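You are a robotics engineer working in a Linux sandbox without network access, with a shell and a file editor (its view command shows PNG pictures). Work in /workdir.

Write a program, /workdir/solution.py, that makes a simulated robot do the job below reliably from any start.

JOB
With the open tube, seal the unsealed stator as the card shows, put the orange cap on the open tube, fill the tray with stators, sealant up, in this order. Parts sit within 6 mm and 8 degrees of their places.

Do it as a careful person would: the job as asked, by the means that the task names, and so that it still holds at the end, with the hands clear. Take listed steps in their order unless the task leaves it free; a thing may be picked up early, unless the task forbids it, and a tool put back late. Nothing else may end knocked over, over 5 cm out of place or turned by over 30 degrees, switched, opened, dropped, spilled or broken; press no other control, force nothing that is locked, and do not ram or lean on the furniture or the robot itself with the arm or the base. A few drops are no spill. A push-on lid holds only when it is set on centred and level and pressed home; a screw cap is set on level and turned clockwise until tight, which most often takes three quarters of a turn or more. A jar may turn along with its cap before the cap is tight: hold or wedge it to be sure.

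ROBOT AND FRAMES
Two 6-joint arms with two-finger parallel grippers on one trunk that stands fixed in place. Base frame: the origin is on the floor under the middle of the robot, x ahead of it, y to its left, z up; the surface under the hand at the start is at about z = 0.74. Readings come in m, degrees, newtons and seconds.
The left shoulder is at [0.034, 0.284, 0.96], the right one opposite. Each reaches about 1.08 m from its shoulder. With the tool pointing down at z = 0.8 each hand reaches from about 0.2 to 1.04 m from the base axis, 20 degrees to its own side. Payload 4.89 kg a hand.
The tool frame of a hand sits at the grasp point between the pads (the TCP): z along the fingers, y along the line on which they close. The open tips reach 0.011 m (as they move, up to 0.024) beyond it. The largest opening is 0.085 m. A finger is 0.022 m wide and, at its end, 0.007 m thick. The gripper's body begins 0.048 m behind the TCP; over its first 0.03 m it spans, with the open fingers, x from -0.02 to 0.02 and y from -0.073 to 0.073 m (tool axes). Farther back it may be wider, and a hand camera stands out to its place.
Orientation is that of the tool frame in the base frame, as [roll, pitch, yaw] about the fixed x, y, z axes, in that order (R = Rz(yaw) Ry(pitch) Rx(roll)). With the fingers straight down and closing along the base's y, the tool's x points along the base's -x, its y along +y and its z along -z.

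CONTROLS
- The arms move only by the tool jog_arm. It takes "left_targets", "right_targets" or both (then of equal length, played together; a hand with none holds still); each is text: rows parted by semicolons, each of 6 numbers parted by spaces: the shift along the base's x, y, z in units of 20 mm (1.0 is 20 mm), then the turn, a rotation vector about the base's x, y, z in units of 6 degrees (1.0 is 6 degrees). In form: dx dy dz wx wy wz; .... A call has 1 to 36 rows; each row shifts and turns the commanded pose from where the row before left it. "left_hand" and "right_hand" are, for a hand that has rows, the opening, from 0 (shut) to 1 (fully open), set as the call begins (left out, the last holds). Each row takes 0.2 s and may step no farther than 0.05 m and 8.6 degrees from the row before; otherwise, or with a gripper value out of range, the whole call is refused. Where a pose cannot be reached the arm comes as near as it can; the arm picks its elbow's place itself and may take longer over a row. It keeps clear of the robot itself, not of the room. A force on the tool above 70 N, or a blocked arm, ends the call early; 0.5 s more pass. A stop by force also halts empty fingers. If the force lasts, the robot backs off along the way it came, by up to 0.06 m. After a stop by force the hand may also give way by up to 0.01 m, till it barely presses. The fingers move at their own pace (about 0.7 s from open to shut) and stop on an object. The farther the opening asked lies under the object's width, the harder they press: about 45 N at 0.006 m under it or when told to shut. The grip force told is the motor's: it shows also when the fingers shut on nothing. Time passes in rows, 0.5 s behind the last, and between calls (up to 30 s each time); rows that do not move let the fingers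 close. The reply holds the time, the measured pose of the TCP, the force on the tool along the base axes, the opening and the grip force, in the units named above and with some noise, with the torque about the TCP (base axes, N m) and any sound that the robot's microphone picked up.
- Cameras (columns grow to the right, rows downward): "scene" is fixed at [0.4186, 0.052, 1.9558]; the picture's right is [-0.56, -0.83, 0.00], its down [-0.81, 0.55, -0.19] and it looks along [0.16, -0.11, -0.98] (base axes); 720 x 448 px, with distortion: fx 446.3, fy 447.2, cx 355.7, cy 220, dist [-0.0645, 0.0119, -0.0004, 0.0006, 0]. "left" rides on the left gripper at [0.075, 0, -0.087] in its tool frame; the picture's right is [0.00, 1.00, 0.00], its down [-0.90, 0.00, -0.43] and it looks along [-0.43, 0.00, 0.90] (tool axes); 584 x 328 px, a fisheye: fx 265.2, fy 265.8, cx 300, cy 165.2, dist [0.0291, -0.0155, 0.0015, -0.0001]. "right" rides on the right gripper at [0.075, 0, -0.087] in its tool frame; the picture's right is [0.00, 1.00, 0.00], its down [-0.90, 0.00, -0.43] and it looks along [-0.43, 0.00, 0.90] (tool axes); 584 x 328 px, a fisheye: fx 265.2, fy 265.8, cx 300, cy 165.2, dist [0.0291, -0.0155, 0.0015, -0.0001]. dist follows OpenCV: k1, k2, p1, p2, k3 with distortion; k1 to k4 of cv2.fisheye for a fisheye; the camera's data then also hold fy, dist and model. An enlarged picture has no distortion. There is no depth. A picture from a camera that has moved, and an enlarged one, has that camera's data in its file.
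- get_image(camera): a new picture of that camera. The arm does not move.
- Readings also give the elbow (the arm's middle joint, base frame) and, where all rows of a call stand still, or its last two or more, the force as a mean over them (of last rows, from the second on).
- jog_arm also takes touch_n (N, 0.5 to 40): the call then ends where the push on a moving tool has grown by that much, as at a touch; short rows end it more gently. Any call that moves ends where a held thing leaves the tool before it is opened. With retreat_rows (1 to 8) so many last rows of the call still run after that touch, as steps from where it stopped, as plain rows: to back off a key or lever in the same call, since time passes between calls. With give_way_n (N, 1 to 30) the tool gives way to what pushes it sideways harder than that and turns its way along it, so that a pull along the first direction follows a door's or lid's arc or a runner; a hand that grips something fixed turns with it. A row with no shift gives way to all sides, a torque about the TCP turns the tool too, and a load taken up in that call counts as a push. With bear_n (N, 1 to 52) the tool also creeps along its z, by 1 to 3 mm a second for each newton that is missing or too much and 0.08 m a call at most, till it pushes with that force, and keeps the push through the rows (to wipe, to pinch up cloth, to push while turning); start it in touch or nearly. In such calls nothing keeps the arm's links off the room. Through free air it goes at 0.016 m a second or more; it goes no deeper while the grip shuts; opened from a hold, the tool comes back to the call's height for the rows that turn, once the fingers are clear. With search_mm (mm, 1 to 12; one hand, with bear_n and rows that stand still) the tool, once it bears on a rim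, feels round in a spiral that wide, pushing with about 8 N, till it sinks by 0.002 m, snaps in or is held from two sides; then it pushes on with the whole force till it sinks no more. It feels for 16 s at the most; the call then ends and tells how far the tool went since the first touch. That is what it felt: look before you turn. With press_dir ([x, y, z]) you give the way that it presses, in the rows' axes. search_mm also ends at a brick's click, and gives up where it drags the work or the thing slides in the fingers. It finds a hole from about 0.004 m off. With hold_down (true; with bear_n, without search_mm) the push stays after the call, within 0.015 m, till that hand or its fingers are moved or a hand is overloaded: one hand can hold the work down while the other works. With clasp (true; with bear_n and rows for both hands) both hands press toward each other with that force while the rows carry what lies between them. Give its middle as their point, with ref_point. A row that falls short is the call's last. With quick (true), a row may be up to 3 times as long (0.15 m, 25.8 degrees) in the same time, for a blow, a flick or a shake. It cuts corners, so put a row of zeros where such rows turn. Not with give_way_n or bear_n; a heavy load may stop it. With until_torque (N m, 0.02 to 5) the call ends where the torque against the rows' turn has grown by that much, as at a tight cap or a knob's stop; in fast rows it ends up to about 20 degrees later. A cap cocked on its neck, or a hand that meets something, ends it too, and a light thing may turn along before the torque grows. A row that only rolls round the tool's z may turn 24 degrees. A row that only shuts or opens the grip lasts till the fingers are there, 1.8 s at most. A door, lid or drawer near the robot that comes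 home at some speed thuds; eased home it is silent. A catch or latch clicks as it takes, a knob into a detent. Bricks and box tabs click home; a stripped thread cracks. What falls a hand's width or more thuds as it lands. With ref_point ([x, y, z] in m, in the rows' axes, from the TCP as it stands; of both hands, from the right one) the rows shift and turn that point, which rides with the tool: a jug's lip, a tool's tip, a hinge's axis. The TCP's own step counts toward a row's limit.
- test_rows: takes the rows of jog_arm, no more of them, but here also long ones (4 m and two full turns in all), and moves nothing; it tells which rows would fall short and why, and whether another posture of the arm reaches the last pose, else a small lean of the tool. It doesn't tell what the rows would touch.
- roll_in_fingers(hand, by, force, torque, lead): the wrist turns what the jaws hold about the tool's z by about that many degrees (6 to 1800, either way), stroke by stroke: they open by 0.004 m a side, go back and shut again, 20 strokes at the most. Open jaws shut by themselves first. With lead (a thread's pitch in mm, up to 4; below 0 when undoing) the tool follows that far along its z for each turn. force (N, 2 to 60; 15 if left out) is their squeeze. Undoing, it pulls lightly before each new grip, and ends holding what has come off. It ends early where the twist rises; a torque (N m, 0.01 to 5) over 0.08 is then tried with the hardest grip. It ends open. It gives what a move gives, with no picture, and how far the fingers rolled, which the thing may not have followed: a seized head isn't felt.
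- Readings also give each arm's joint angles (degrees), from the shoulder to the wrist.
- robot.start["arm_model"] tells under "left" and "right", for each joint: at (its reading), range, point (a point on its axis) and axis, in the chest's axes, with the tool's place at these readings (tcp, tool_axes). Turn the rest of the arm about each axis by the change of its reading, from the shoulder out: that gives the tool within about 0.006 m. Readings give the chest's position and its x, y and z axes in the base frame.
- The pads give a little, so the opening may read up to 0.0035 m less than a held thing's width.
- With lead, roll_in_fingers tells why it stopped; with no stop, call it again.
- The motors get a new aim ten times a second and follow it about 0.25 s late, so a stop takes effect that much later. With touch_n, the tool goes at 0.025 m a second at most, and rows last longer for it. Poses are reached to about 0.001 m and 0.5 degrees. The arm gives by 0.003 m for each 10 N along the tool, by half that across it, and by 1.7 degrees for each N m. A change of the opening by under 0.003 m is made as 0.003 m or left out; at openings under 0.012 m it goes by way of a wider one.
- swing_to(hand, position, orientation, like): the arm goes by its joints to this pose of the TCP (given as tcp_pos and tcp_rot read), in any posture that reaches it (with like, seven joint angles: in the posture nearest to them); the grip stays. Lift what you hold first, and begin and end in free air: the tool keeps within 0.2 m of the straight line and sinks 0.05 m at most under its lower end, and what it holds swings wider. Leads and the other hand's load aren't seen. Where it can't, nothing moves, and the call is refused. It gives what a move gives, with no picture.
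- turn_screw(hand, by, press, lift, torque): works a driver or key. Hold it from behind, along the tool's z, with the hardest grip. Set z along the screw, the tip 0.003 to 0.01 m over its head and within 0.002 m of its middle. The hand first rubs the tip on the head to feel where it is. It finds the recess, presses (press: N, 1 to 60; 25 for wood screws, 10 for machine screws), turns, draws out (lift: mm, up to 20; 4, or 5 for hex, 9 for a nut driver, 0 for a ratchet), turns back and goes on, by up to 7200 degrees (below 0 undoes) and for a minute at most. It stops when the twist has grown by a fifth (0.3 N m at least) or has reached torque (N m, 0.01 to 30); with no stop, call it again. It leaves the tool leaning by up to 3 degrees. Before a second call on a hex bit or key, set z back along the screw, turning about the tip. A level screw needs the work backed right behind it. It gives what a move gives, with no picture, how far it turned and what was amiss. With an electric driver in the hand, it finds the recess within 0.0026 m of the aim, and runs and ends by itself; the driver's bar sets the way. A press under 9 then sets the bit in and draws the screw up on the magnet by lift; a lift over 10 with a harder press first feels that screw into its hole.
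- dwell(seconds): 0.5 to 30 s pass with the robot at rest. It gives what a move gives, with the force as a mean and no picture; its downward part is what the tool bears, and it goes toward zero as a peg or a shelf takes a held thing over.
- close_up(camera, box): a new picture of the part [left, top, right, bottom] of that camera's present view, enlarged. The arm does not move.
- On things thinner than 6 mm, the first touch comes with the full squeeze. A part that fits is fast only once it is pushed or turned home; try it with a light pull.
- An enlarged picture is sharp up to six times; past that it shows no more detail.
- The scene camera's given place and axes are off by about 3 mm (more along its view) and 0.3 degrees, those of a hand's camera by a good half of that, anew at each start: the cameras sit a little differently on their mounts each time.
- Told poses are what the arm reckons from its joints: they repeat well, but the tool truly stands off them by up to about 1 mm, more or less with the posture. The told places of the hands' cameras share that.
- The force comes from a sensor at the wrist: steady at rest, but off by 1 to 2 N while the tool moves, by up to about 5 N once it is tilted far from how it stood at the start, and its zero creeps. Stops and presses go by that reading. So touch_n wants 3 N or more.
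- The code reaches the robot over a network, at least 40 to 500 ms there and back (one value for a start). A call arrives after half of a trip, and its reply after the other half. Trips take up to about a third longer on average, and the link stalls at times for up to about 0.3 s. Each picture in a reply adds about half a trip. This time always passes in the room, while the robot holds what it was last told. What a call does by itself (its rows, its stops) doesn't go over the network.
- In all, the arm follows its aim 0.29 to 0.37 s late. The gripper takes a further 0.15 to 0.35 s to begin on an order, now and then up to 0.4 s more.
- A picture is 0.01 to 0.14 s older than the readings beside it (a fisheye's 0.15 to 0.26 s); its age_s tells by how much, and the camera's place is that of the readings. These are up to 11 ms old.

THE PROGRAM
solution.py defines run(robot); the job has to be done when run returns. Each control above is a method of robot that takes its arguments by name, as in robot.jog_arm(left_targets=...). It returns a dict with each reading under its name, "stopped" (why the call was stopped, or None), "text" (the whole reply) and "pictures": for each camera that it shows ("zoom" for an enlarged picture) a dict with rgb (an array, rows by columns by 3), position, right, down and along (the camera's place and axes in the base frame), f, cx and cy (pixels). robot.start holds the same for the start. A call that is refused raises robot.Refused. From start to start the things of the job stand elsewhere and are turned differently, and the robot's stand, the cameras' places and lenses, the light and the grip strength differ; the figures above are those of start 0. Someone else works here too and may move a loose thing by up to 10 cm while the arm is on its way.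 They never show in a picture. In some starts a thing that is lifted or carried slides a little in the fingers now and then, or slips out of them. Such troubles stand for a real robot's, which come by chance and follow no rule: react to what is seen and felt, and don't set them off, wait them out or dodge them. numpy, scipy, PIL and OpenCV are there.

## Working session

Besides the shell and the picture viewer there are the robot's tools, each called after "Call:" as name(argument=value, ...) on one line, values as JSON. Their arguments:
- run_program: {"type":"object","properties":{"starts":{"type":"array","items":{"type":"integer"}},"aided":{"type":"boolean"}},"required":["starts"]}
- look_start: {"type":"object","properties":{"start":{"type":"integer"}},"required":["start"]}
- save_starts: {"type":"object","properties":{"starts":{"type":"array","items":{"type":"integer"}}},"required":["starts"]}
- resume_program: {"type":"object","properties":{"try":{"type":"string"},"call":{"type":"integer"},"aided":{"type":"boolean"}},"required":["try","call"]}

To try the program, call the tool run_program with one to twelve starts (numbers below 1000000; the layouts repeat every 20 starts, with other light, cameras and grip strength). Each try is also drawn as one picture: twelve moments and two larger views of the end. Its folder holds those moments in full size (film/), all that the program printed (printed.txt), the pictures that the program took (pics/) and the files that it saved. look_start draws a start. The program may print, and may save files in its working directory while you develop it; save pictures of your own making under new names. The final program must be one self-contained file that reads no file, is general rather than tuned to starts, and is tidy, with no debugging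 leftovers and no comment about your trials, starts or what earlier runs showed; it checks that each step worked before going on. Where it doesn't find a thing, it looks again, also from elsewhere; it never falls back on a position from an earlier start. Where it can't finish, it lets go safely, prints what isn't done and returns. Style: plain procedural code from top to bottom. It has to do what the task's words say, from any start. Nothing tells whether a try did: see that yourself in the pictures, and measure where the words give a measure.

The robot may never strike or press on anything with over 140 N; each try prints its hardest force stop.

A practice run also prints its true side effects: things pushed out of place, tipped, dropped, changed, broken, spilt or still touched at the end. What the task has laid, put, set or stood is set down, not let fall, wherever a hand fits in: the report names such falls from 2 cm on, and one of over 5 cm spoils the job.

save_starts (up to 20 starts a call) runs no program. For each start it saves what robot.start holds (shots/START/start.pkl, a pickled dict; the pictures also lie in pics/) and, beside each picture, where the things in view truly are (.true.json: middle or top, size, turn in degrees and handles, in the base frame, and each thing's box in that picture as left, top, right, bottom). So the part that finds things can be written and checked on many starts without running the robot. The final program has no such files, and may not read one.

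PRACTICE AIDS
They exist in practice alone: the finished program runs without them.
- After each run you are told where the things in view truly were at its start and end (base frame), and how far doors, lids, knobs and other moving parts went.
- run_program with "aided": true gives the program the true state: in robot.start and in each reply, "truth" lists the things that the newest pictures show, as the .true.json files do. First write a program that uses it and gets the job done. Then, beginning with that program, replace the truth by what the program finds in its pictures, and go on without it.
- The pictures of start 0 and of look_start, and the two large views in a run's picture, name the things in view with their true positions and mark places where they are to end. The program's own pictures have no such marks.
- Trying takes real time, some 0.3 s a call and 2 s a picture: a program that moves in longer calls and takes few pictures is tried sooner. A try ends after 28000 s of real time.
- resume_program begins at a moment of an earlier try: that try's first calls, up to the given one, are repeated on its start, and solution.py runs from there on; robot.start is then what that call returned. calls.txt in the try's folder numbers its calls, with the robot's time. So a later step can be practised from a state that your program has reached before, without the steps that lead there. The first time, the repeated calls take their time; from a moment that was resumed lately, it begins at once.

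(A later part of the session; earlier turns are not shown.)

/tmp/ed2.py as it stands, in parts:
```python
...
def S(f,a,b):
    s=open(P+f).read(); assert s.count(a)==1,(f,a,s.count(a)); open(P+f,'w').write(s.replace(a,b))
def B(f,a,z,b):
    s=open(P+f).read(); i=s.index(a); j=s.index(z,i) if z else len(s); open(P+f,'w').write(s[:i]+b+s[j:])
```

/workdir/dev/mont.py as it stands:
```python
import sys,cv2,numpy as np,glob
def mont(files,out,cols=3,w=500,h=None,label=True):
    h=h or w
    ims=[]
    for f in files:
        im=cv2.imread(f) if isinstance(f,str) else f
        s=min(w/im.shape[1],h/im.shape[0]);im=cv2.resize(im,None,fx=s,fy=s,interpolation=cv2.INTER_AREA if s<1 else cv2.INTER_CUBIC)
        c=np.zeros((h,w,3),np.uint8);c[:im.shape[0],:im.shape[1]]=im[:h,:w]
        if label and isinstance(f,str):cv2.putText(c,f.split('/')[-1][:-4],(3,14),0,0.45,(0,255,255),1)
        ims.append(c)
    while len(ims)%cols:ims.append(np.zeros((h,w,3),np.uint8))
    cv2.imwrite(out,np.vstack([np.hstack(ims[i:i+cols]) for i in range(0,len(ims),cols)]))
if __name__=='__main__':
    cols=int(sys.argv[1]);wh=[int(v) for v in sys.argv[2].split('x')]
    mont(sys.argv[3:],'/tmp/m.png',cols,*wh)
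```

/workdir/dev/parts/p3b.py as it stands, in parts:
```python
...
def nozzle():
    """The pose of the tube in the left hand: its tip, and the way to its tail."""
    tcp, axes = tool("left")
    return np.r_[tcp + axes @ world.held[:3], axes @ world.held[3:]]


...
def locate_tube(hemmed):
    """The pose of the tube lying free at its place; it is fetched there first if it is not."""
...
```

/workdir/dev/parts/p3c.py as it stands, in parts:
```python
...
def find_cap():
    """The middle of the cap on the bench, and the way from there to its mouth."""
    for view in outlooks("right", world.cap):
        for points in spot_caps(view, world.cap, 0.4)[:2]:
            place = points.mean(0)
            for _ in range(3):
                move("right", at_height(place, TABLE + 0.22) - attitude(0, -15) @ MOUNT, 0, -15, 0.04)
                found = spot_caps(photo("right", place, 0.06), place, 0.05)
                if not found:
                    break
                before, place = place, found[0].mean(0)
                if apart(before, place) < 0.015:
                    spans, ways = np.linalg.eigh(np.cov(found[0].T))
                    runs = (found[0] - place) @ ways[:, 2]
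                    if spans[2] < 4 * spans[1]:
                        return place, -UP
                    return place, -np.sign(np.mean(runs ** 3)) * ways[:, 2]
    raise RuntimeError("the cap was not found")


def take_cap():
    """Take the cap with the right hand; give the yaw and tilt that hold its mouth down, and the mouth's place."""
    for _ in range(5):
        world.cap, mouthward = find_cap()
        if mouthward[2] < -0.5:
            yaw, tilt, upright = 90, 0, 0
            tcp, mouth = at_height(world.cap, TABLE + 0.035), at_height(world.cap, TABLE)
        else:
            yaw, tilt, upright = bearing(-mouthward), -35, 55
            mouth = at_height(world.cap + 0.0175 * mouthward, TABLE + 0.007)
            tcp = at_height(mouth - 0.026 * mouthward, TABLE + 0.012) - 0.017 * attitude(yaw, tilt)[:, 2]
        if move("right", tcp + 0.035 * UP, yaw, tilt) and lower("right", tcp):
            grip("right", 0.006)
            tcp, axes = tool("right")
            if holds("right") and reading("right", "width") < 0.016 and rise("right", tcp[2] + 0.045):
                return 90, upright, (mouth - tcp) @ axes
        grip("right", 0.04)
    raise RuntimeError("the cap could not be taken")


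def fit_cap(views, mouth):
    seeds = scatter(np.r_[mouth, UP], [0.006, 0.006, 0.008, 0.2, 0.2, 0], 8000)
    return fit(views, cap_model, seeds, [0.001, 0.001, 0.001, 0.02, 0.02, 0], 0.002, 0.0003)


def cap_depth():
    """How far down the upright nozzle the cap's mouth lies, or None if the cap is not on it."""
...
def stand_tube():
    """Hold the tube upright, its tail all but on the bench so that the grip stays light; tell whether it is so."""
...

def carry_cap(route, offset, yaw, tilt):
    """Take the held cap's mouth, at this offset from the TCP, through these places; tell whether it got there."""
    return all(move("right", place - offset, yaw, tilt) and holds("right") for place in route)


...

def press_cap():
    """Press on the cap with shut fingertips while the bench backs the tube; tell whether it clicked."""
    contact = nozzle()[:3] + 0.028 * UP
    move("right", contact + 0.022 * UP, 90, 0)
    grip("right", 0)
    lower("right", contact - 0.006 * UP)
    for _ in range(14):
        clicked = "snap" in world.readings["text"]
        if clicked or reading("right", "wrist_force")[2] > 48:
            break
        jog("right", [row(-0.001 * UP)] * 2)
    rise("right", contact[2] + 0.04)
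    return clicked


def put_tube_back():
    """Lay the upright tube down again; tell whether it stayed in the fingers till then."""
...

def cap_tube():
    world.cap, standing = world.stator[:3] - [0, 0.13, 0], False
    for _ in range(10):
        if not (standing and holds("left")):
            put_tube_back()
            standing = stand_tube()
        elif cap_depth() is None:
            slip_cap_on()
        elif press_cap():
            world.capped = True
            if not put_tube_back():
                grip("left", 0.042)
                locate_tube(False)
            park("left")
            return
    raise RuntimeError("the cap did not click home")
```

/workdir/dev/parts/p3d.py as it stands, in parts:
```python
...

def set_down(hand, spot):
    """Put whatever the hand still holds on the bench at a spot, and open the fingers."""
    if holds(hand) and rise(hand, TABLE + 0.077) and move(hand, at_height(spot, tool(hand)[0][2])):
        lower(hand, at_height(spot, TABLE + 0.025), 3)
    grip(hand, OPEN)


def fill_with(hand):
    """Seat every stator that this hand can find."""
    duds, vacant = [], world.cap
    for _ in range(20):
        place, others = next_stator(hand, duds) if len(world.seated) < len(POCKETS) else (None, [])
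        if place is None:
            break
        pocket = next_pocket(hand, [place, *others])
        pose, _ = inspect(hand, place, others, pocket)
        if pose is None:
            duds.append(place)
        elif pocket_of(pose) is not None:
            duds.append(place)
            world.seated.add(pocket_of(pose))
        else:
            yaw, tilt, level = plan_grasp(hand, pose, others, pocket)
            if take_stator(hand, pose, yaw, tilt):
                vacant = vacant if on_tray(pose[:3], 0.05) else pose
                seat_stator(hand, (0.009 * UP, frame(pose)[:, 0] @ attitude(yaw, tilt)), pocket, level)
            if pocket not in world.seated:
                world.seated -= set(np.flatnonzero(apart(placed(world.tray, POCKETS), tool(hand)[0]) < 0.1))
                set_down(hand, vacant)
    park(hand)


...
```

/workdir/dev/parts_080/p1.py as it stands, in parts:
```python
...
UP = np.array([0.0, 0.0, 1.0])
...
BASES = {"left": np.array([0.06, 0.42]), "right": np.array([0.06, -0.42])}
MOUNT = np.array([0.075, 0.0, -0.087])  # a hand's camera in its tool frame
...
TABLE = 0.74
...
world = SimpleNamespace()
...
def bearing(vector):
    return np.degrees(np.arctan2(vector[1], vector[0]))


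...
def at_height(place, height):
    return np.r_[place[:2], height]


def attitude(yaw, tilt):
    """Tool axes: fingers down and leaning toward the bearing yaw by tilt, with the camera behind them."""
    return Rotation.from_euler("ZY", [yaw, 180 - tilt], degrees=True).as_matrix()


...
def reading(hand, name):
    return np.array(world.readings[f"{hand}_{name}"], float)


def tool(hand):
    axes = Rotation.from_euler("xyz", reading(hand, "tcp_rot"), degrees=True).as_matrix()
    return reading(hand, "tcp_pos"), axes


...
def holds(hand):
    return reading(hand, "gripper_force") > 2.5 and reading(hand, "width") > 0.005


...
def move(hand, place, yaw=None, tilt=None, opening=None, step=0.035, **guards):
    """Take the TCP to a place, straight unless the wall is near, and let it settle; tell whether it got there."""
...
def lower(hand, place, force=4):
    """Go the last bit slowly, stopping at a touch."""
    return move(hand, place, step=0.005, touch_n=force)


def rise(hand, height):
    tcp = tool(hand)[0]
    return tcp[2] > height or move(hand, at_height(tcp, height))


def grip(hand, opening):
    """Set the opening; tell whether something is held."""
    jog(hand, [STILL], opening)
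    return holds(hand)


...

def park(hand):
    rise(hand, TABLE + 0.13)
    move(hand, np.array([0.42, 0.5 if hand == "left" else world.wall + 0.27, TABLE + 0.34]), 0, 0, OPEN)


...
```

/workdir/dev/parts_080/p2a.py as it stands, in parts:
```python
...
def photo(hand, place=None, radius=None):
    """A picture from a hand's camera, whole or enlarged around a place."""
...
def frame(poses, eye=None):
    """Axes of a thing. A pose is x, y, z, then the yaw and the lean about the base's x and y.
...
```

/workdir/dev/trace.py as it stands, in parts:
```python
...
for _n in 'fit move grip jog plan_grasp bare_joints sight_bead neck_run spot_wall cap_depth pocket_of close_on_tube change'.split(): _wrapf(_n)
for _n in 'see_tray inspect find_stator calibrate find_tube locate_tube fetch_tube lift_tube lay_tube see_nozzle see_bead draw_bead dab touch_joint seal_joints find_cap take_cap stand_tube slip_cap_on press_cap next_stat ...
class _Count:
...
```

```bash
cd /workdir && for k in 6 10 11; do echo == $k; sed -n '/DROP cap/,$p' runs/081_start$k/log.txt | grep -v "fit tube" | cut -c1-170 | head -36; done
```

```text
== 6
 131.7 #57   DROP cap 1
 133.0 #58   grip r 0.0350 w0.0356 g0.0
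 133.0 #58  < slip_cap_on None
 133.0 #59  < cap_depth None
 133.0 #59  > slip_cap_on ()
 133.0 #59   > take_cap ()
 133.0 #59    > find_cap ()
 137.0 #60     move r [ 0.4512 -0.2331  1.0595] [  0. -25.] err [-0.7  0.1  0.6] F[0.8 0.6 0.5] w0.0356 g0.0
 140.0 #62     move r [ 0.4485 -0.0058  0.8566] [  0. -15.] err [0.7 0.4 0.1] F[ 0.3 -0.4  2. ] w0.0403 g0.1
 140.0 #63    < find_cap ([ 0.3992 -0.0036  0.75  ],[ 0.3078 -0.9515 -0.    ])
 143.5 #64    NOTE ['stopped in row 14 (left hand): the held thing left the tool; the commanded pose is now the measured one']
 143.5 #64    move r [0.3936 0.0137 0.8009] [ 92. -32.] err [ 7.6 -3.5  8.5] F[0.7 1.2 1.7] w0.0403 g0.0 FAIL
 144.4 #65    grip r 0.0400 w0.0403 g0.0
 144.4 #65    > find_cap ()
 145.9 #66     move r [0.4013 0.0101 0.86  ] [ 92. -32.] err [-0.3  0.1  0. ] F[0.1 1.1 0.6] w0.0403 g0.0
 149.8 #67     move r [ 0.4804 -0.0036  1.0595] [  0. -25.] err [ 0.4  0.1 -0.8] F[-0.5  0.2  0.5] w0.0403 g0.0
 152.2 #69     move r [ 0.4499 -0.0063  0.8566] [  0. -15.] err [-0.3 -0.5 -0.1] F[ 0.1 -1.1  1.7] w0.0403 g0.0
 152.2 #70    < find_cap ([ 0.4008 -0.0078  0.75  ],[ 0.2964 -0.9551 -0.    ])
 156.7 #71    move r [0.3954 0.0097 0.8009] [107. -34.] err [ 1.2 -0.8  1. ] F[ 2.2 -2.1  5.8] w0.0403 g0.2
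 157.8 #72    NOTE ['stopped in row 3 (right hand): the force on the tool changed by as much as was asked (hand on the other arm); ']
 157.8 #72    move r [0.3954 0.0097 0.7659] [107. -34.] err [ 0.9 -1.  34.8] F[ 3.  -0.9  1.5] w0.0403 g0.2 FAIL
 158.7 #73    grip r 0.0400 w0.0403 g0.1
 158.7 #73    > find_cap ()
 160.2 #74     move r [0.3963 0.0089 0.86  ] [107. -35.] err [-1.1  0.6  0.4] F[1.1 1.  0.6] w0.0403 g0.0
 164.5 #75     move r [ 0.482  -0.0078  1.0595] [  0. -25.] err [ 0.1 -0.5 -0.5] F[-0.7 -0.9  0.8] w0.0403 g0.1
 166.9 #77     move r [ 0.4499 -0.007   0.8566] [ -0. -15.] err [-0.6 -0.1  0. ] F[ 0.2 -0.4  1.8] w0.0403 g0.1
 166.9 #78    < find_cap ([ 0.4006 -0.0078  0.75  ],[ 0.2976 -0.9547 -0.    ])
 171.3 #79    move r [0.3952 0.0096 0.8009] [107. -35.] err [ 0.6 -1.1  0.5] F[ 3.4 -2.7  4.5] w0.0403 g0.0
 172.3 #80    NOTE ['stopped in row 2 (right hand): the force on the tool changed by as much as was asked (hand on the other arm); ']
 172.3 #80    move r [0.3952 0.0096 0.7659] [107. -34.] err [ 0.6 -1.1 35. ] F[ 2.1 -0.3  1.3] w0.0403 g0.2 FAIL
 173.2 #81    grip r 0.0400 w0.0403 g0.5
 173.2 #81    > find_cap ()
 174.7 #82     move r [0.3958 0.0085 0.86  ] [107. -35.] err [-0.7 -0.3  0.1] F[0.6 0.8 1.3] w0.0403 g0.2
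 179.0 #83     move r [ 0.4818 -0.0078  1.0595] [  0. -25.] err [-0.5  0.5  0.7] F[0.3 0.1 0.9] w0.0403 g0.0
 181.4 #85     move r [ 0.45   -0.0067  0.8566] [  0. -15.] err [ 0.2 -0.3  0.3] F[ 0.3 -0.3  1.5] w0.0403 g0.1
 181.4 #86    < find_cap ([ 0.4009 -0.0078  0.75  ],[ 0.2967 -0.955  -0.    ])
== 10
 132.4 #58   DROP cap 3
 133.7 #59   grip r 0.0350 w0.0352 g0.1
 133.7 #59  < slip_cap_on None
 133.7 #60  < cap_depth None
 133.7 #60  > slip_cap_on ()
 133.7 #60   > take_cap ()
 133.7 #60    > find_cap ()
 137.7 #61     move r [ 0.5391 -0.2418  1.0595] [ -0. -25.] err [ 0.2 -0.8  0.3] F[-0.6 -0.2 -1.8] w0.0352 g0.0
 140.9 #63     move r [0.495  0.0363 0.8566] [  0. -15.] err [0.9 2.  2.4] F[-0.2 -0.3  4. ] w0.0428 g0.4
 140.9 #64    < find_cap ([0.4433 0.0417 0.75  ],[ 0.9997 -0.0234 -0.    ])
 144.8 #65    NOTE ['stopped in row 14 (left hand): the held thing left the tool; the commanded pose is now the measured one']
 144.8 #65    move r [0.4251 0.0421 0.8009] [ 90. -25.] err [35.5 -4.3 28.7] F[-1.  -3.   2.2] w0.0400 g0.8 FAIL
 145.7 #66    grip r 0.0400 w0.0400 g0.5
 145.7 #66    > find_cap ()
 147.0 #67     move r [0.4606 0.0378 0.86  ] [ 90. -25.] err [ 0.4 -0.2  0.2] F[-2.1  0.1 -0.3] w0.0400 g0.1
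 150.7 #68     move r [0.5246 0.0417 1.0595] [ -0. -25.] err [ 0.  -0.  -0.3] F[-0.5 -0.6 -2. ] w0.0400 g0.1
 153.2 #70     move r [0.4941 0.0449 0.8566] [ -0. -15.] err [ 0.6 -0.4  2.4] F[2.5 0.6 5.5] w0.0428 g0.8
 153.2 #71    < find_cap ([0.4427 0.0461 0.75  ],[0.9987 0.0507 0.    ])
 158.2 #72    move r [0.4244 0.0452 0.8009] [-138.  -31.] err [14.9 -1.4 10.6] F[2.6 1.4 1. ] w0.0405 g0.1 FAIL
 159.1 #73    grip r 0.0400 w0.0405 g0.1
 159.1 #73    > find_cap ()
 160.6 #74     move r [0.4393 0.0438 0.86  ] [-138.  -31.] err [0.2 0.2 0.1] F[2.6 1.3 1. ] w0.0405 g0.0
 165.7 #75     move r [0.5239 0.0461 1.0595] [ -0. -25.] err [-0.3 -0.7  0.5] F[-0.6 -0.4 -1.8] w0.0405 g0.1
 169.0 #77     move r [0.4935 0.0446 0.8566] [ -0. -15.] err [1.1 0.9 1.9] F[2.5 0.  4.2] w0.0432 g1.2
 169.0 #78    < find_cap ([0.4433 0.0464 0.75  ],[0.9986 0.0532 0.    ])
 174.7 #79    move r [0.4251 0.0454 0.8009] [-138.  -31.] err [14.7 -1.1 11.1] F[2.8 0.9 1.2] w0.0400 g0.0 FAIL
 175.6 #80    grip r 0.0400 w0.0400 g0.1
 175.6 #80    > find_cap ()
 177.1 #81     move r [0.4398 0.0443 0.86  ] [-138.  -31.] err [-0.8 -0.6  0.1] F[2.4 1.3 1. ] w0.0400 g0.1
 182.2 #82     move r [0.5245 0.0464 1.0595] [ -0. -25.] err [ 1.4 -0.1  0.3] F[-0.6 -0.7 -2.1] w0.0400 g0.0
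 184.7 #84     move r [0.4936 0.0448 0.8566] [ -0. -15.] err [0.7 0.3 2.3] F[1.8 0.4 6.1] w0.0428 g2.1
 184.7 #85    < find_cap ([0.4428 0.0458 0.75  ],[0.9986 0.0524 0.    ])
 189.7 #86    move r [0.4246 0.0448 0.8009] [-138.  -31.] err [14.3 -0.9 10.5] F[2.8 1.3 1.2] w0.0405 g0.1 FAIL
 190.6 #87    grip r 0.0400 w0.0405 g0.0
 190.6 #87    > find_cap ()
 192.1 #88     move r [0.4389 0.0441 0.86  ] [-138.  -31.] err [-0.4 -0.3  0.1] F[3.  1.4 1.1] w0.0405 g0.1
== 11
 137.1 #56   DROP cap 3
 138.6 #57   grip r 0.0350 w0.0356 g0.0
 138.6 #57  < slip_cap_on None
 138.6 #58  < cap_depth None
 138.6 #58  > slip_cap_on ()
 138.6 #58   > take_cap ()
 138.6 #58    > find_cap ()
 142.8 #59     move r [ 0.5615 -0.2454  1.0595] [ -0. -25.] err [ 0.8 -0.1 -0.4] F[-0.9  1.7 -0.1] w0.0356 g0.0
 146.3 #61     move r [0.5133 0.0344 0.8566] [  0. -15.] err [-0.3  0.3 -1.1] F[-0.3  0.6  0.2] w0.0403 g0.0
 146.3 #62    < find_cap ([0.4656 0.0309 0.75  ],[-0. -0. -1.])
 150.3 #63    NOTE ['stopped in row 15 (left hand): the held thing left the tool; the commanded pose is now the measured one']
 150.3 #63    move r [0.4656 0.0309 0.81  ] [90.  0.] err [-0.1 -0.5  1.1] F[0.  0.6 0.2] w0.0408 g0.5 FAIL
 151.4 #64    grip r 0.0400 w0.0400 g0.1
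 151.4 #64    > find_cap ()
 153.0 #65     move r [0.4655 0.0305 0.86  ] [90.  0.] err [-0.2 -0.2 -0.3] F[-0.3  0.3  0.2] w0.0400 g0.0
 157.0 #66     move r [0.5468 0.0309 1.0595] [  0. -25.] err [ 0.5 -0.5  0.5] F[-1.3  1.5 -0.2] w0.0400 g0.1
 159.7 #68     move r [ 0.5385 -0.0108  0.8566] [  0. -15.] err [-0.9 -0.5  0. ] F[-0.4  0.8 -0.3] w0.0400 g0.0
 159.7 #69    < find_cap ([ 0.49   -0.0105  0.75  ],[-0.9973  0.0738  0.    ])
 161.8 #70    move r [ 0.5082 -0.0118  0.8009] [ -4. -35.] err [-0.1 -0.1  0.6] F[-1.3  2.3 -0.6] w0.0400 g0.0
 164.4 #71    NOTE ['stopped in row 9 (right hand): the force on the tool changed by as much as was asked; the commanded pose now l']
 164.4 #71    move r [ 0.5082 -0.0118  0.7659] [ -4. -35.] err [-0.1  0.2  3.3] F[-1.7  2.5 -0.3] w0.0400 g0.0 FAIL
 165.4 #72    grip r 0.0400 w0.0400 g0.0
 165.4 #72    > find_cap ()
 167.2 #73     move r [ 0.5082 -0.0116  0.86  ] [ -4. -35.] err [ 0.1  0.  -0.2] F[-2.5  2.4 -0.7] w0.0400 g0.1
 169.7 #74     move r [ 0.5712 -0.0105  1.0595] [  0. -25.] err [-0.9  0.2  0.7] F[-0.8  1.9 -0.7] w0.0400 g0.1
 172.5 #76     move r [ 0.5394 -0.0114  0.8566] [  0. -15.] err [ 0.5 -0.8 -0.3] F[-0.9  1.   0.3] w0.0400 g0.1
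 172.5 #77    < find_cap ([ 0.49   -0.0105  0.75  ],[-0.9973  0.0731  0.    ])
 174.6 #78    move r [ 0.5082 -0.0119  0.8009] [ -4. -35.] err [-0.2  0.4  0.3] F[-1.3  2.8  0.1] w0.0400 g0.0
 177.2 #79    NOTE ['stopped in row 10 (right hand): the force on the tool changed by as much as was asked; the commanded pose now ']
 177.2 #79    move r [ 0.5082 -0.0119  0.7659] [ -4. -35.] err [-0.1  0.8  2.8] F[-1.4  2.6 -0.4] w0.0400 g0.0 FAIL
 178.3 #80    grip r 0.0400 w0.0400 g0.0
 178.3 #80    > find_cap ()
 180.1 #81     move r [ 0.5081 -0.0111  0.86  ] [ -4. -35.] err [ 0.1 -0.3  0.1] F[-1.5  2.5 -0.3] w0.0400 g0.0
 182.6 #82     move r [ 0.5712 -0.0105  1.0595] [ -0. -25.] err [-0.6 -0.8 -0.3] F[-1.2  1.5 -0.4] w0.0400 g0.0
 185.2 #84     move r [ 0.5388 -0.0115  0.8566] [  0. -15.] err [0.3 1.  0. ] F[-0.4  1.2  0.4] w0.0400 g0.0
 185.2 #85    < find_cap ([ 0.4899 -0.0105  0.75  ],[-0.9973  0.0738  0.    ])
```

```bash
cd /workdir && grep -v "fit tube" runs/081_start8/log.txt | cut -c1-170 | head -60; ls runs/081_start8/film runs/081_start8/pics | head -50
```

```text
   0.0 #0 < spot_wall (-0.5885,0.1215)
   2.8 #1 move l [0.42 0.5  1.08] [ 0. -0.] err [-0.4 -0.3 -0.4] F[-0.1 -0.6  0.2] w0.0850 g0.1
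   2.8 #1 > see_tray (right)
   5.1 #2  move r [ 0.6145 -0.0432  1.0693] [  0. -12.] err [-0.   0.3 -0.3] F[ 0.1  0.1 -0.8] w0.0850 g0.0
   5.1 #3  fit tray_model ([ 0.7592  0.0216  0.74   -0.3655  0.      0.    ],0.3211)
   7.8 #4  move r [ 0.7334 -0.079   1.0693] [  0. -12.] err [-0.5 -0.2 -0. ] F[ 0.3 -0.3 -0.2] w0.0850 g0.0
   7.8 #5  fit tray_model ([ 0.7621  0.0217  0.74   -0.2748  0.      0.    ],0.4405)
   7.8 #5 < see_tray view
   7.8 #5 > find_stator ([ 0.4821  0.0217  0.74   -0.2748  0.      0.    ],<lambda>)
  11.0 #6  move r [0.5633 0.0217 1.0595] [  0. -25.] err [ 0.2 -0.2  0.7] F[ 0.   0.1 -0.4] w0.0850 g0.1
  11.0 #7  > inspect (right,[ 0.4896 -0.0136  0.74  ])
  11.0 #7   < plan_grasp (0,0,0)
  14.1 #8   move r [ 0.4896 -0.0136  0.871 ] [ 0. -0.] err [-0.1  0.6  0.6] F[ 0.6 -0.4  0. ] w0.0850 g0.0
  14.1 #9   fit stator_model ([ 0.4905 -0.0136  0.74   -8.663   0.      0.    ],0.6228)
  14.1 #9   fit stator_model ([ 0.4906 -0.0136  0.7391 -8.7843  0.0626  0.3547],0.628)
  14.1 #9  < inspect ([ 0.4905 -0.0136  0.74   -8.663   0.      0.    ],view)
  14.1 #9  < bare_joints 5
  14.1 #9 < find_stator [ 0.4905 -0.0136  0.74   -8.663   0.      0.    ]
  14.1 #9 > calibrate (right,[ 0.4905 -0.0136  0.74   -8.663   0.      0.    ])
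  19.2 #10  move r [ 0.4905 -0.0136  0.871 ] [-90.  -0.] err [0.5 0.6 0.5] F[ 0.3 -0.3 -0.4] w0.0850 g0.1
  19.2 #11  fit stator_model ([ 0.4911 -0.0155  0.74   -8.8248  0.      0.    ],0.6234)
  19.2 #11  fit stator_model ([ 0.4912 -0.0152  0.7401 -8.887   0.5496 -0.0657],0.624)
  24.6 #12  move r [ 0.4905 -0.0136  0.871 ] [0. 0.] err [0.5 0.7 0.6] F[-0.1 -0.2  0.3] w0.0850 g0.0
  24.6 #13  fit stator_model ([ 0.4905 -0.0136  0.74   -9.2855  0.      0.    ],0.6237)
  24.6 #13  fit stator_model ([ 0.4907 -0.0135  0.7389 -8.4754  0.0926  0.4214],0.6307)
  29.7 #14  move r [ 0.4905 -0.0136  0.871 ] [90. -0.] err [ 0.4 -0.3  0. ] F[ 0.8  0.3 -0.1] w0.0850 g0.1
  29.7 #15  fit stator_model ([ 0.4888 -0.0143  0.74   -9.3627  0.      0.    ],0.6159)
  29.7 #15  fit stator_model ([ 0.4887 -0.0143  0.7397 -9.3739 -0.0079  0.1353],0.6163)
  29.7 #15 < calibrate True
  34.9 #16 move r [ 0.42   -0.3185  1.08  ] [-0. -0.] err [-0.5  0.5  0.5] F[ 0.1 -0.5 -0.2] w0.0850 g0.0
  34.9 #16 > calibrate (left,[ 0.49   -0.0148  0.74   -8.663   0.      0.    ])
  39.5 #17  move l [ 0.49   -0.0148  0.871 ] [-90.   0.] err [ 0.8 -0.5 -0.9] F[-0.6 -0.2  0.5] w0.0850 g0.0
  39.5 #18  fit stator_model ([ 0.487  -0.0153  0.74   -9.5458  0.      0.    ],0.6065)
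  39.5 #18  fit stator_model ([ 0.487  -0.0152  0.7423 -8.7041 -2.1719  0.2996],0.6264)
  44.7 #19  move l [ 0.49   -0.0148  0.871 ] [0. 0.] err [ 0.1 -0.7  1. ] F[-0.6  0.   0.4] w0.0850 g0.0
  44.7 #20  fit stator_model ([ 0.4887 -0.0184  0.74   -8.3718  0.      0.    ],0.6255)
  44.7 #20  fit stator_model ([ 0.4877 -0.0182  0.7431 -8.5144  0.2701 -0.4967],0.6361)
  49.8 #21  move l [ 0.49   -0.0148  0.871 ] [90. -0.] err [-0.5  1.2  0. ] F[ 0.  -0.5  0.3] w0.0850 g0.1
  49.8 #22  fit stator_model ([ 0.4914 -0.0163  0.74   -8.8188  0.      0.    ],0.6089)
  49.8 #22  fit stator_model ([ 0.4916 -0.0173  0.7437 -9.3717  0.9894 -0.5021],0.6317)
  49.8 #22 < calibrate True
  55.6 #23 move l [0.42 0.5  1.08] [ 0. -0.] err [ 0.9 -0.4 -0.2] F[-0.2 -0.4  0.2] w0.0850 g0.0
  55.6 #23 > cap_tube ()
  57.0 #24  move r [ 0.42   -0.3185  1.08  ] [-0.  0.] err [ 0.3 -0.4  0.4] F[ 0.3  0.4 -0.7] w0.0850 g0.1
  57.0 #24  > stand_tube ()
  58.7 #25   grip l 0.0420 w0.0425 g0.0
  58.7 #25   > locate_tube (False)
  58.7 #25    > find_tube ()
  60.1 #26     move r [ 0.42   -0.3185  1.08  ] [-0.  0.] err [-0.5  0.1 -0.6] F[-0.4  0.1 -0.4] w0.0850 g0.2
  63.6 #27     move l [0.5704 0.1625 1.0595] [ -0. -25.] err [0.4 0.6 1.4] F[-0.3 -0.1 -0.4] w0.0425 g0.1
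  88.0 #29     move l [0.5119 0.1293 0.92  ] [89. -0.] err [-0.2  0.1 -1.2] F[-0.4 -0.5  0.5] w0.0425 g0.2
  90.2 #31     move l [0.4319 0.131  0.92  ] [89. -0.] err [ 0.4  0.7 -0.2] F[ 0.  -0.2  0.4] w0.0425 g0.1
  90.2 #32    < find_tube [ 0.4693  0.0533  0.7593  0.0266  0.9948 -0.0987]
  90.2 #32   < locate_tube [ 0.4693  0.0533  0.7593  0.0266  0.9948 -0.0987]
  93.8 #33   move l [0.4714 0.1291 0.8063] [89. 10.] err [-0.8 -0.9  0.2] F[-0.4 -1.   0.8] w0.0425 g0.1
  96.8 #34   move l [0.4714 0.1291 0.7663] [88. 10.] err [ 0.7  0.6 -0. ] F[-0.5 -0.1  1.1] w0.0425 g0.0
  96.8 #35   fit nozzle_model ([ 0.4691  0.0533  0.7593  0.0287  0.9928 -0.116 ],0.5983)
  96.8 #35   < sight_bead ([0.4691 0.053  0.7593],4.721)
  96.8 #35   > lift_tube ()
  98.8 #36    grip l 0.0270 w0.0296 g6.6
runs/081_start8/film:
00_0s.png
01_11s.png
02_30s.png
03_45s.png
04_56s.png
05_94s.png
06_106s.png
07_128s.png
08_146s.png
09_166s.png
10_196s.png
11_219s.png

runs/081_start8/pics:
000_left.json
000_left.png
000_right.json
000_right.png
000_scene.json
000_scene.png
004_right.json
004_right.png
006_right.json
006_right.png
009_right.json
009_right.png
011_zoom.json
011_zoom.png
014_zoom.json
014_zoom.png
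017_zoom.json
017_zoom.png
020_zoom.json
020_zoom.png
024_zoom.json
024_zoom.png
027_zoom.json
027_zoom.png
030_zoom.json
030_zoom.png
038_left.json
038_left.png
041_zoom.json
041_zoom.png
043_zoom.json
043_zoom.png
047_zoom.json
047_zoom.png
055_zoom.json
```

```bash
cd /workdir && python3 dev/mont.py 3 520x330 runs/081_start8/film/0[0-4]*.png runs/081_start8/pics/004_right.png runs/081_start8/pics/009_right.png runs/081_start8/pics/047_zoom.png runs/081_start8/film/07*.png
```

```text
(no output)
```

View /tmp/m.png

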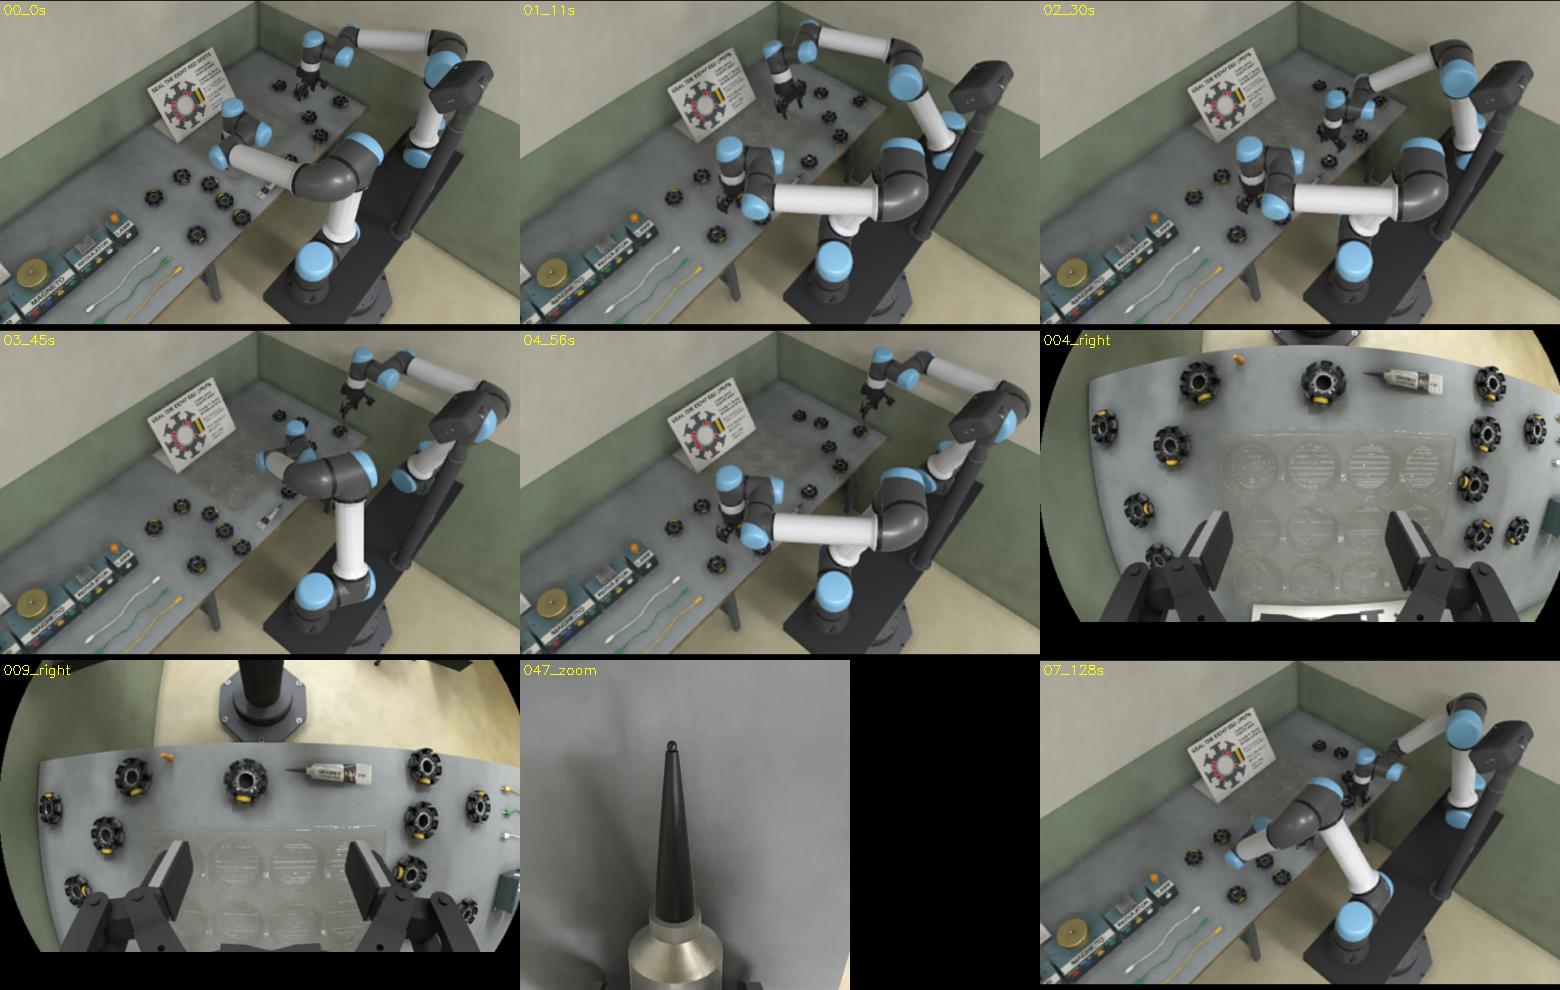

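```bash
cd /workdir && cat > /tmp/e.py <<'EOF'
exec(open('/tmp/ed2.py').read())
B('p3c.py','def take_cap','def fit_cap','''def take_cap(slant):
    """Take the cap with the right hand, at a slant if it lies.

    Give the tilt that holds its mouth down, and the mouth's place in the tool frame.
    """
    for yaw in (90, 0, 45, -45, 90, 0):
        world.cap, mouthward = find_cap()
        if mouthward[2] < -0.5:
            tilt, upright = 0, 0
            tcp, mouth = at_height(world.cap, TABLE + 0.035), at_height(world.cap, TABLE)
        else:
            yaw = bearing(mouthward if slant == 0 and mouthward[0] > 0 else -mouthward)
            tilt, upright = -slant, 90 - slant
            mouth = at_height(world.cap + 0.0175 * mouthward, TABLE + 0.007)
            tcp = at_height(mouth - (0.02 + slant / 2200) * mouthward, TABLE + 0.026)
        if move("right", tcp + 0.035 * UP, yaw, tilt):
            lower("right", tcp)
        if np.linalg.norm(tool("right")[0] - tcp) < 0.004:
            grip("right", 0.006)
            tcp, axes = tool("right")
            if reading("right", "width") < 0.016 and rise("right", tcp[2] + 0.045) and holds("right"):
                return upright, (mouth - tcp) @ axes
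            grip("right", 0.028)
    raise RuntimeError("the cap could not be taken")


def fetch_cap():
    """Hold the tube out of the way, and bring the cap back to its place from wherever it has fallen."""
    home = world.cap
    park("right")
    for shift in ([0, 0, 0.05], [0, 0.22, 0.05]):
        move("left", tool("left")[0] + shift)
    take_cap(0)
    move("right", at_height(tool("right")[0], TABLE + 0.09), 90)
    set_down("right", home)
    world.cap = home


''')
S('p3c.py','''attitude(0, -15) @ MOUNT, 0, -15, 0.04)''','''attitude(0, -15) @ MOUNT, 0, -15, 0.028)''')
B('p3c.py','def carry_cap','def press_cap','''def carry_cap(route, offset, tilt):
    """Take the held cap's mouth, at this offset from the TCP, through these places; tell whether it got there."""
    return all(move("right", place - offset, 90, tilt) and holds("right") for place in route)


def slip_cap_on():
    """Measure the held cap beside the upright nozzle and slide it on; if it won't go, put it back."""
    tilt, mouth = take_cap(35)
    offset, tip = attitude(90, tilt) @ mouth, nozzle()[:3]
    approach = [at_height(tip - [0, 0.1, 0], TABLE + 0.05), tip - [0, 0.1, 0.025], tip - [0, 0.03, 0.025]]
    crossing = [approach[-1], tip + [0, -0.03, 0.012], tip + 0.012 * UP]
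    beside = carry_cap(approach, offset, tilt)
    for _ in range(3):
        if not (beside and holds("left")):
            break
        tcp = tool("right")[0]
        pose, score = fit_cap([photo(hand, tcp + offset + 0.015 * UP, 0.03) for hand in BASES], tcp + offset)
        if score < 0.25:
            break
        offset = pose[:3] - tcp
        if carry_cap(crossing[1:], offset, tilt):
            lower("right", tip + 0.034 * nozzle()[3:] - offset, 3)
            if (tool("right")[0] + offset)[2] < tip[2] - 0.02:
                grip("right", 0.035)
                rise("right", tip[2] + 0.05)
                return
        beside = carry_cap(crossing[::-1], offset, tilt)
    if holds("right") and carry_cap([*approach[1::-1], at_height(world.cap, TABLE + 0.03)], offset, tilt):
        lower("right", at_height(world.cap, TABLE - 0.003) - offset)
    grip("right", 0.035)


''')
B('p3c.py','def cap_tube',None,'''def cap_tube():
    world.cap, standing = world.stator[:3] - [0, 0.13, 0], False
    for _ in range(10):
        if not (standing and holds("left")):
            put_tube_back()
            standing = stand_tube()
            continue
        if cap_depth() is None:
            slip_cap_on()
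        if cap_depth() is None:
            fetch_cap()
            standing = False
        elif press_cap():
            world.capped = True
            if not put_tube_back():
                grip("left", 0.042)
                locate_tube(False)
            park("left")
            return
    raise RuntimeError("the cap did not click home")
''')
s=open(P+'p3d.py').read()
i=s.index('def set_down'); j=s.index('def fill_with')
sd=s[i:j]
open(P+'p3d.py','w').write(s[:i]+s[j:])
S('p1.py','def park(hand):',sd+'def park(hand):')
EOF
python3 /tmp/e.py
python3 - <<'EOF'
s=open('/workdir/dev/x_capdrop.py').read()
s=s.replace('def carry_cap(route, offset, yaw, tilt):','def carry_cap(route, offset, tilt):\n    yaw = 90').replace('offset, yaw, tilt)\n','offset, tilt)\n')
open('/workdir/dev/x_capdrop.py','w').write(s)
s=open('/workdir/dev/trace.py').read()
s=s.replace("find_cap take_cap","find_cap take_cap fetch_cap")
open('/workdir/dev/trace.py','w').write(s)
EOF
cat dev/x_capdrop.py | sed -n 12,26p; dev/build.sh dev/trace.py dev/x_capdrop.py; awk 'length>120{print FILENAME": "FNR": "length}' dev/parts/*.py
```

```text
    print('capped; tube home', waist(world.tube_home).round(3), round(tail_yaw(world.tube_home)))
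_plan = {}
_carry = carry_cap
def carry_cap(route, offset, tilt):
    yaw = 90
    if _plan['cap'] and len(route) == 3:
        k = _plan['cap'].pop(0)
        if k: _carry(route[:k], offset, tilt)
        if k < 3:
            f = _dice.uniform(0.2, 0.9)
            move('right', tool('right')[0] * (1 - f) + f * (route[k] - offset), yaw, tilt)
        grip('right', 0.02); _log('DROP cap %d' % k); print('cap drop', k, end='; ')
        return False
    return _carry(route, offset, tilt)
_lay = lay_tube
1329 solution.py
```

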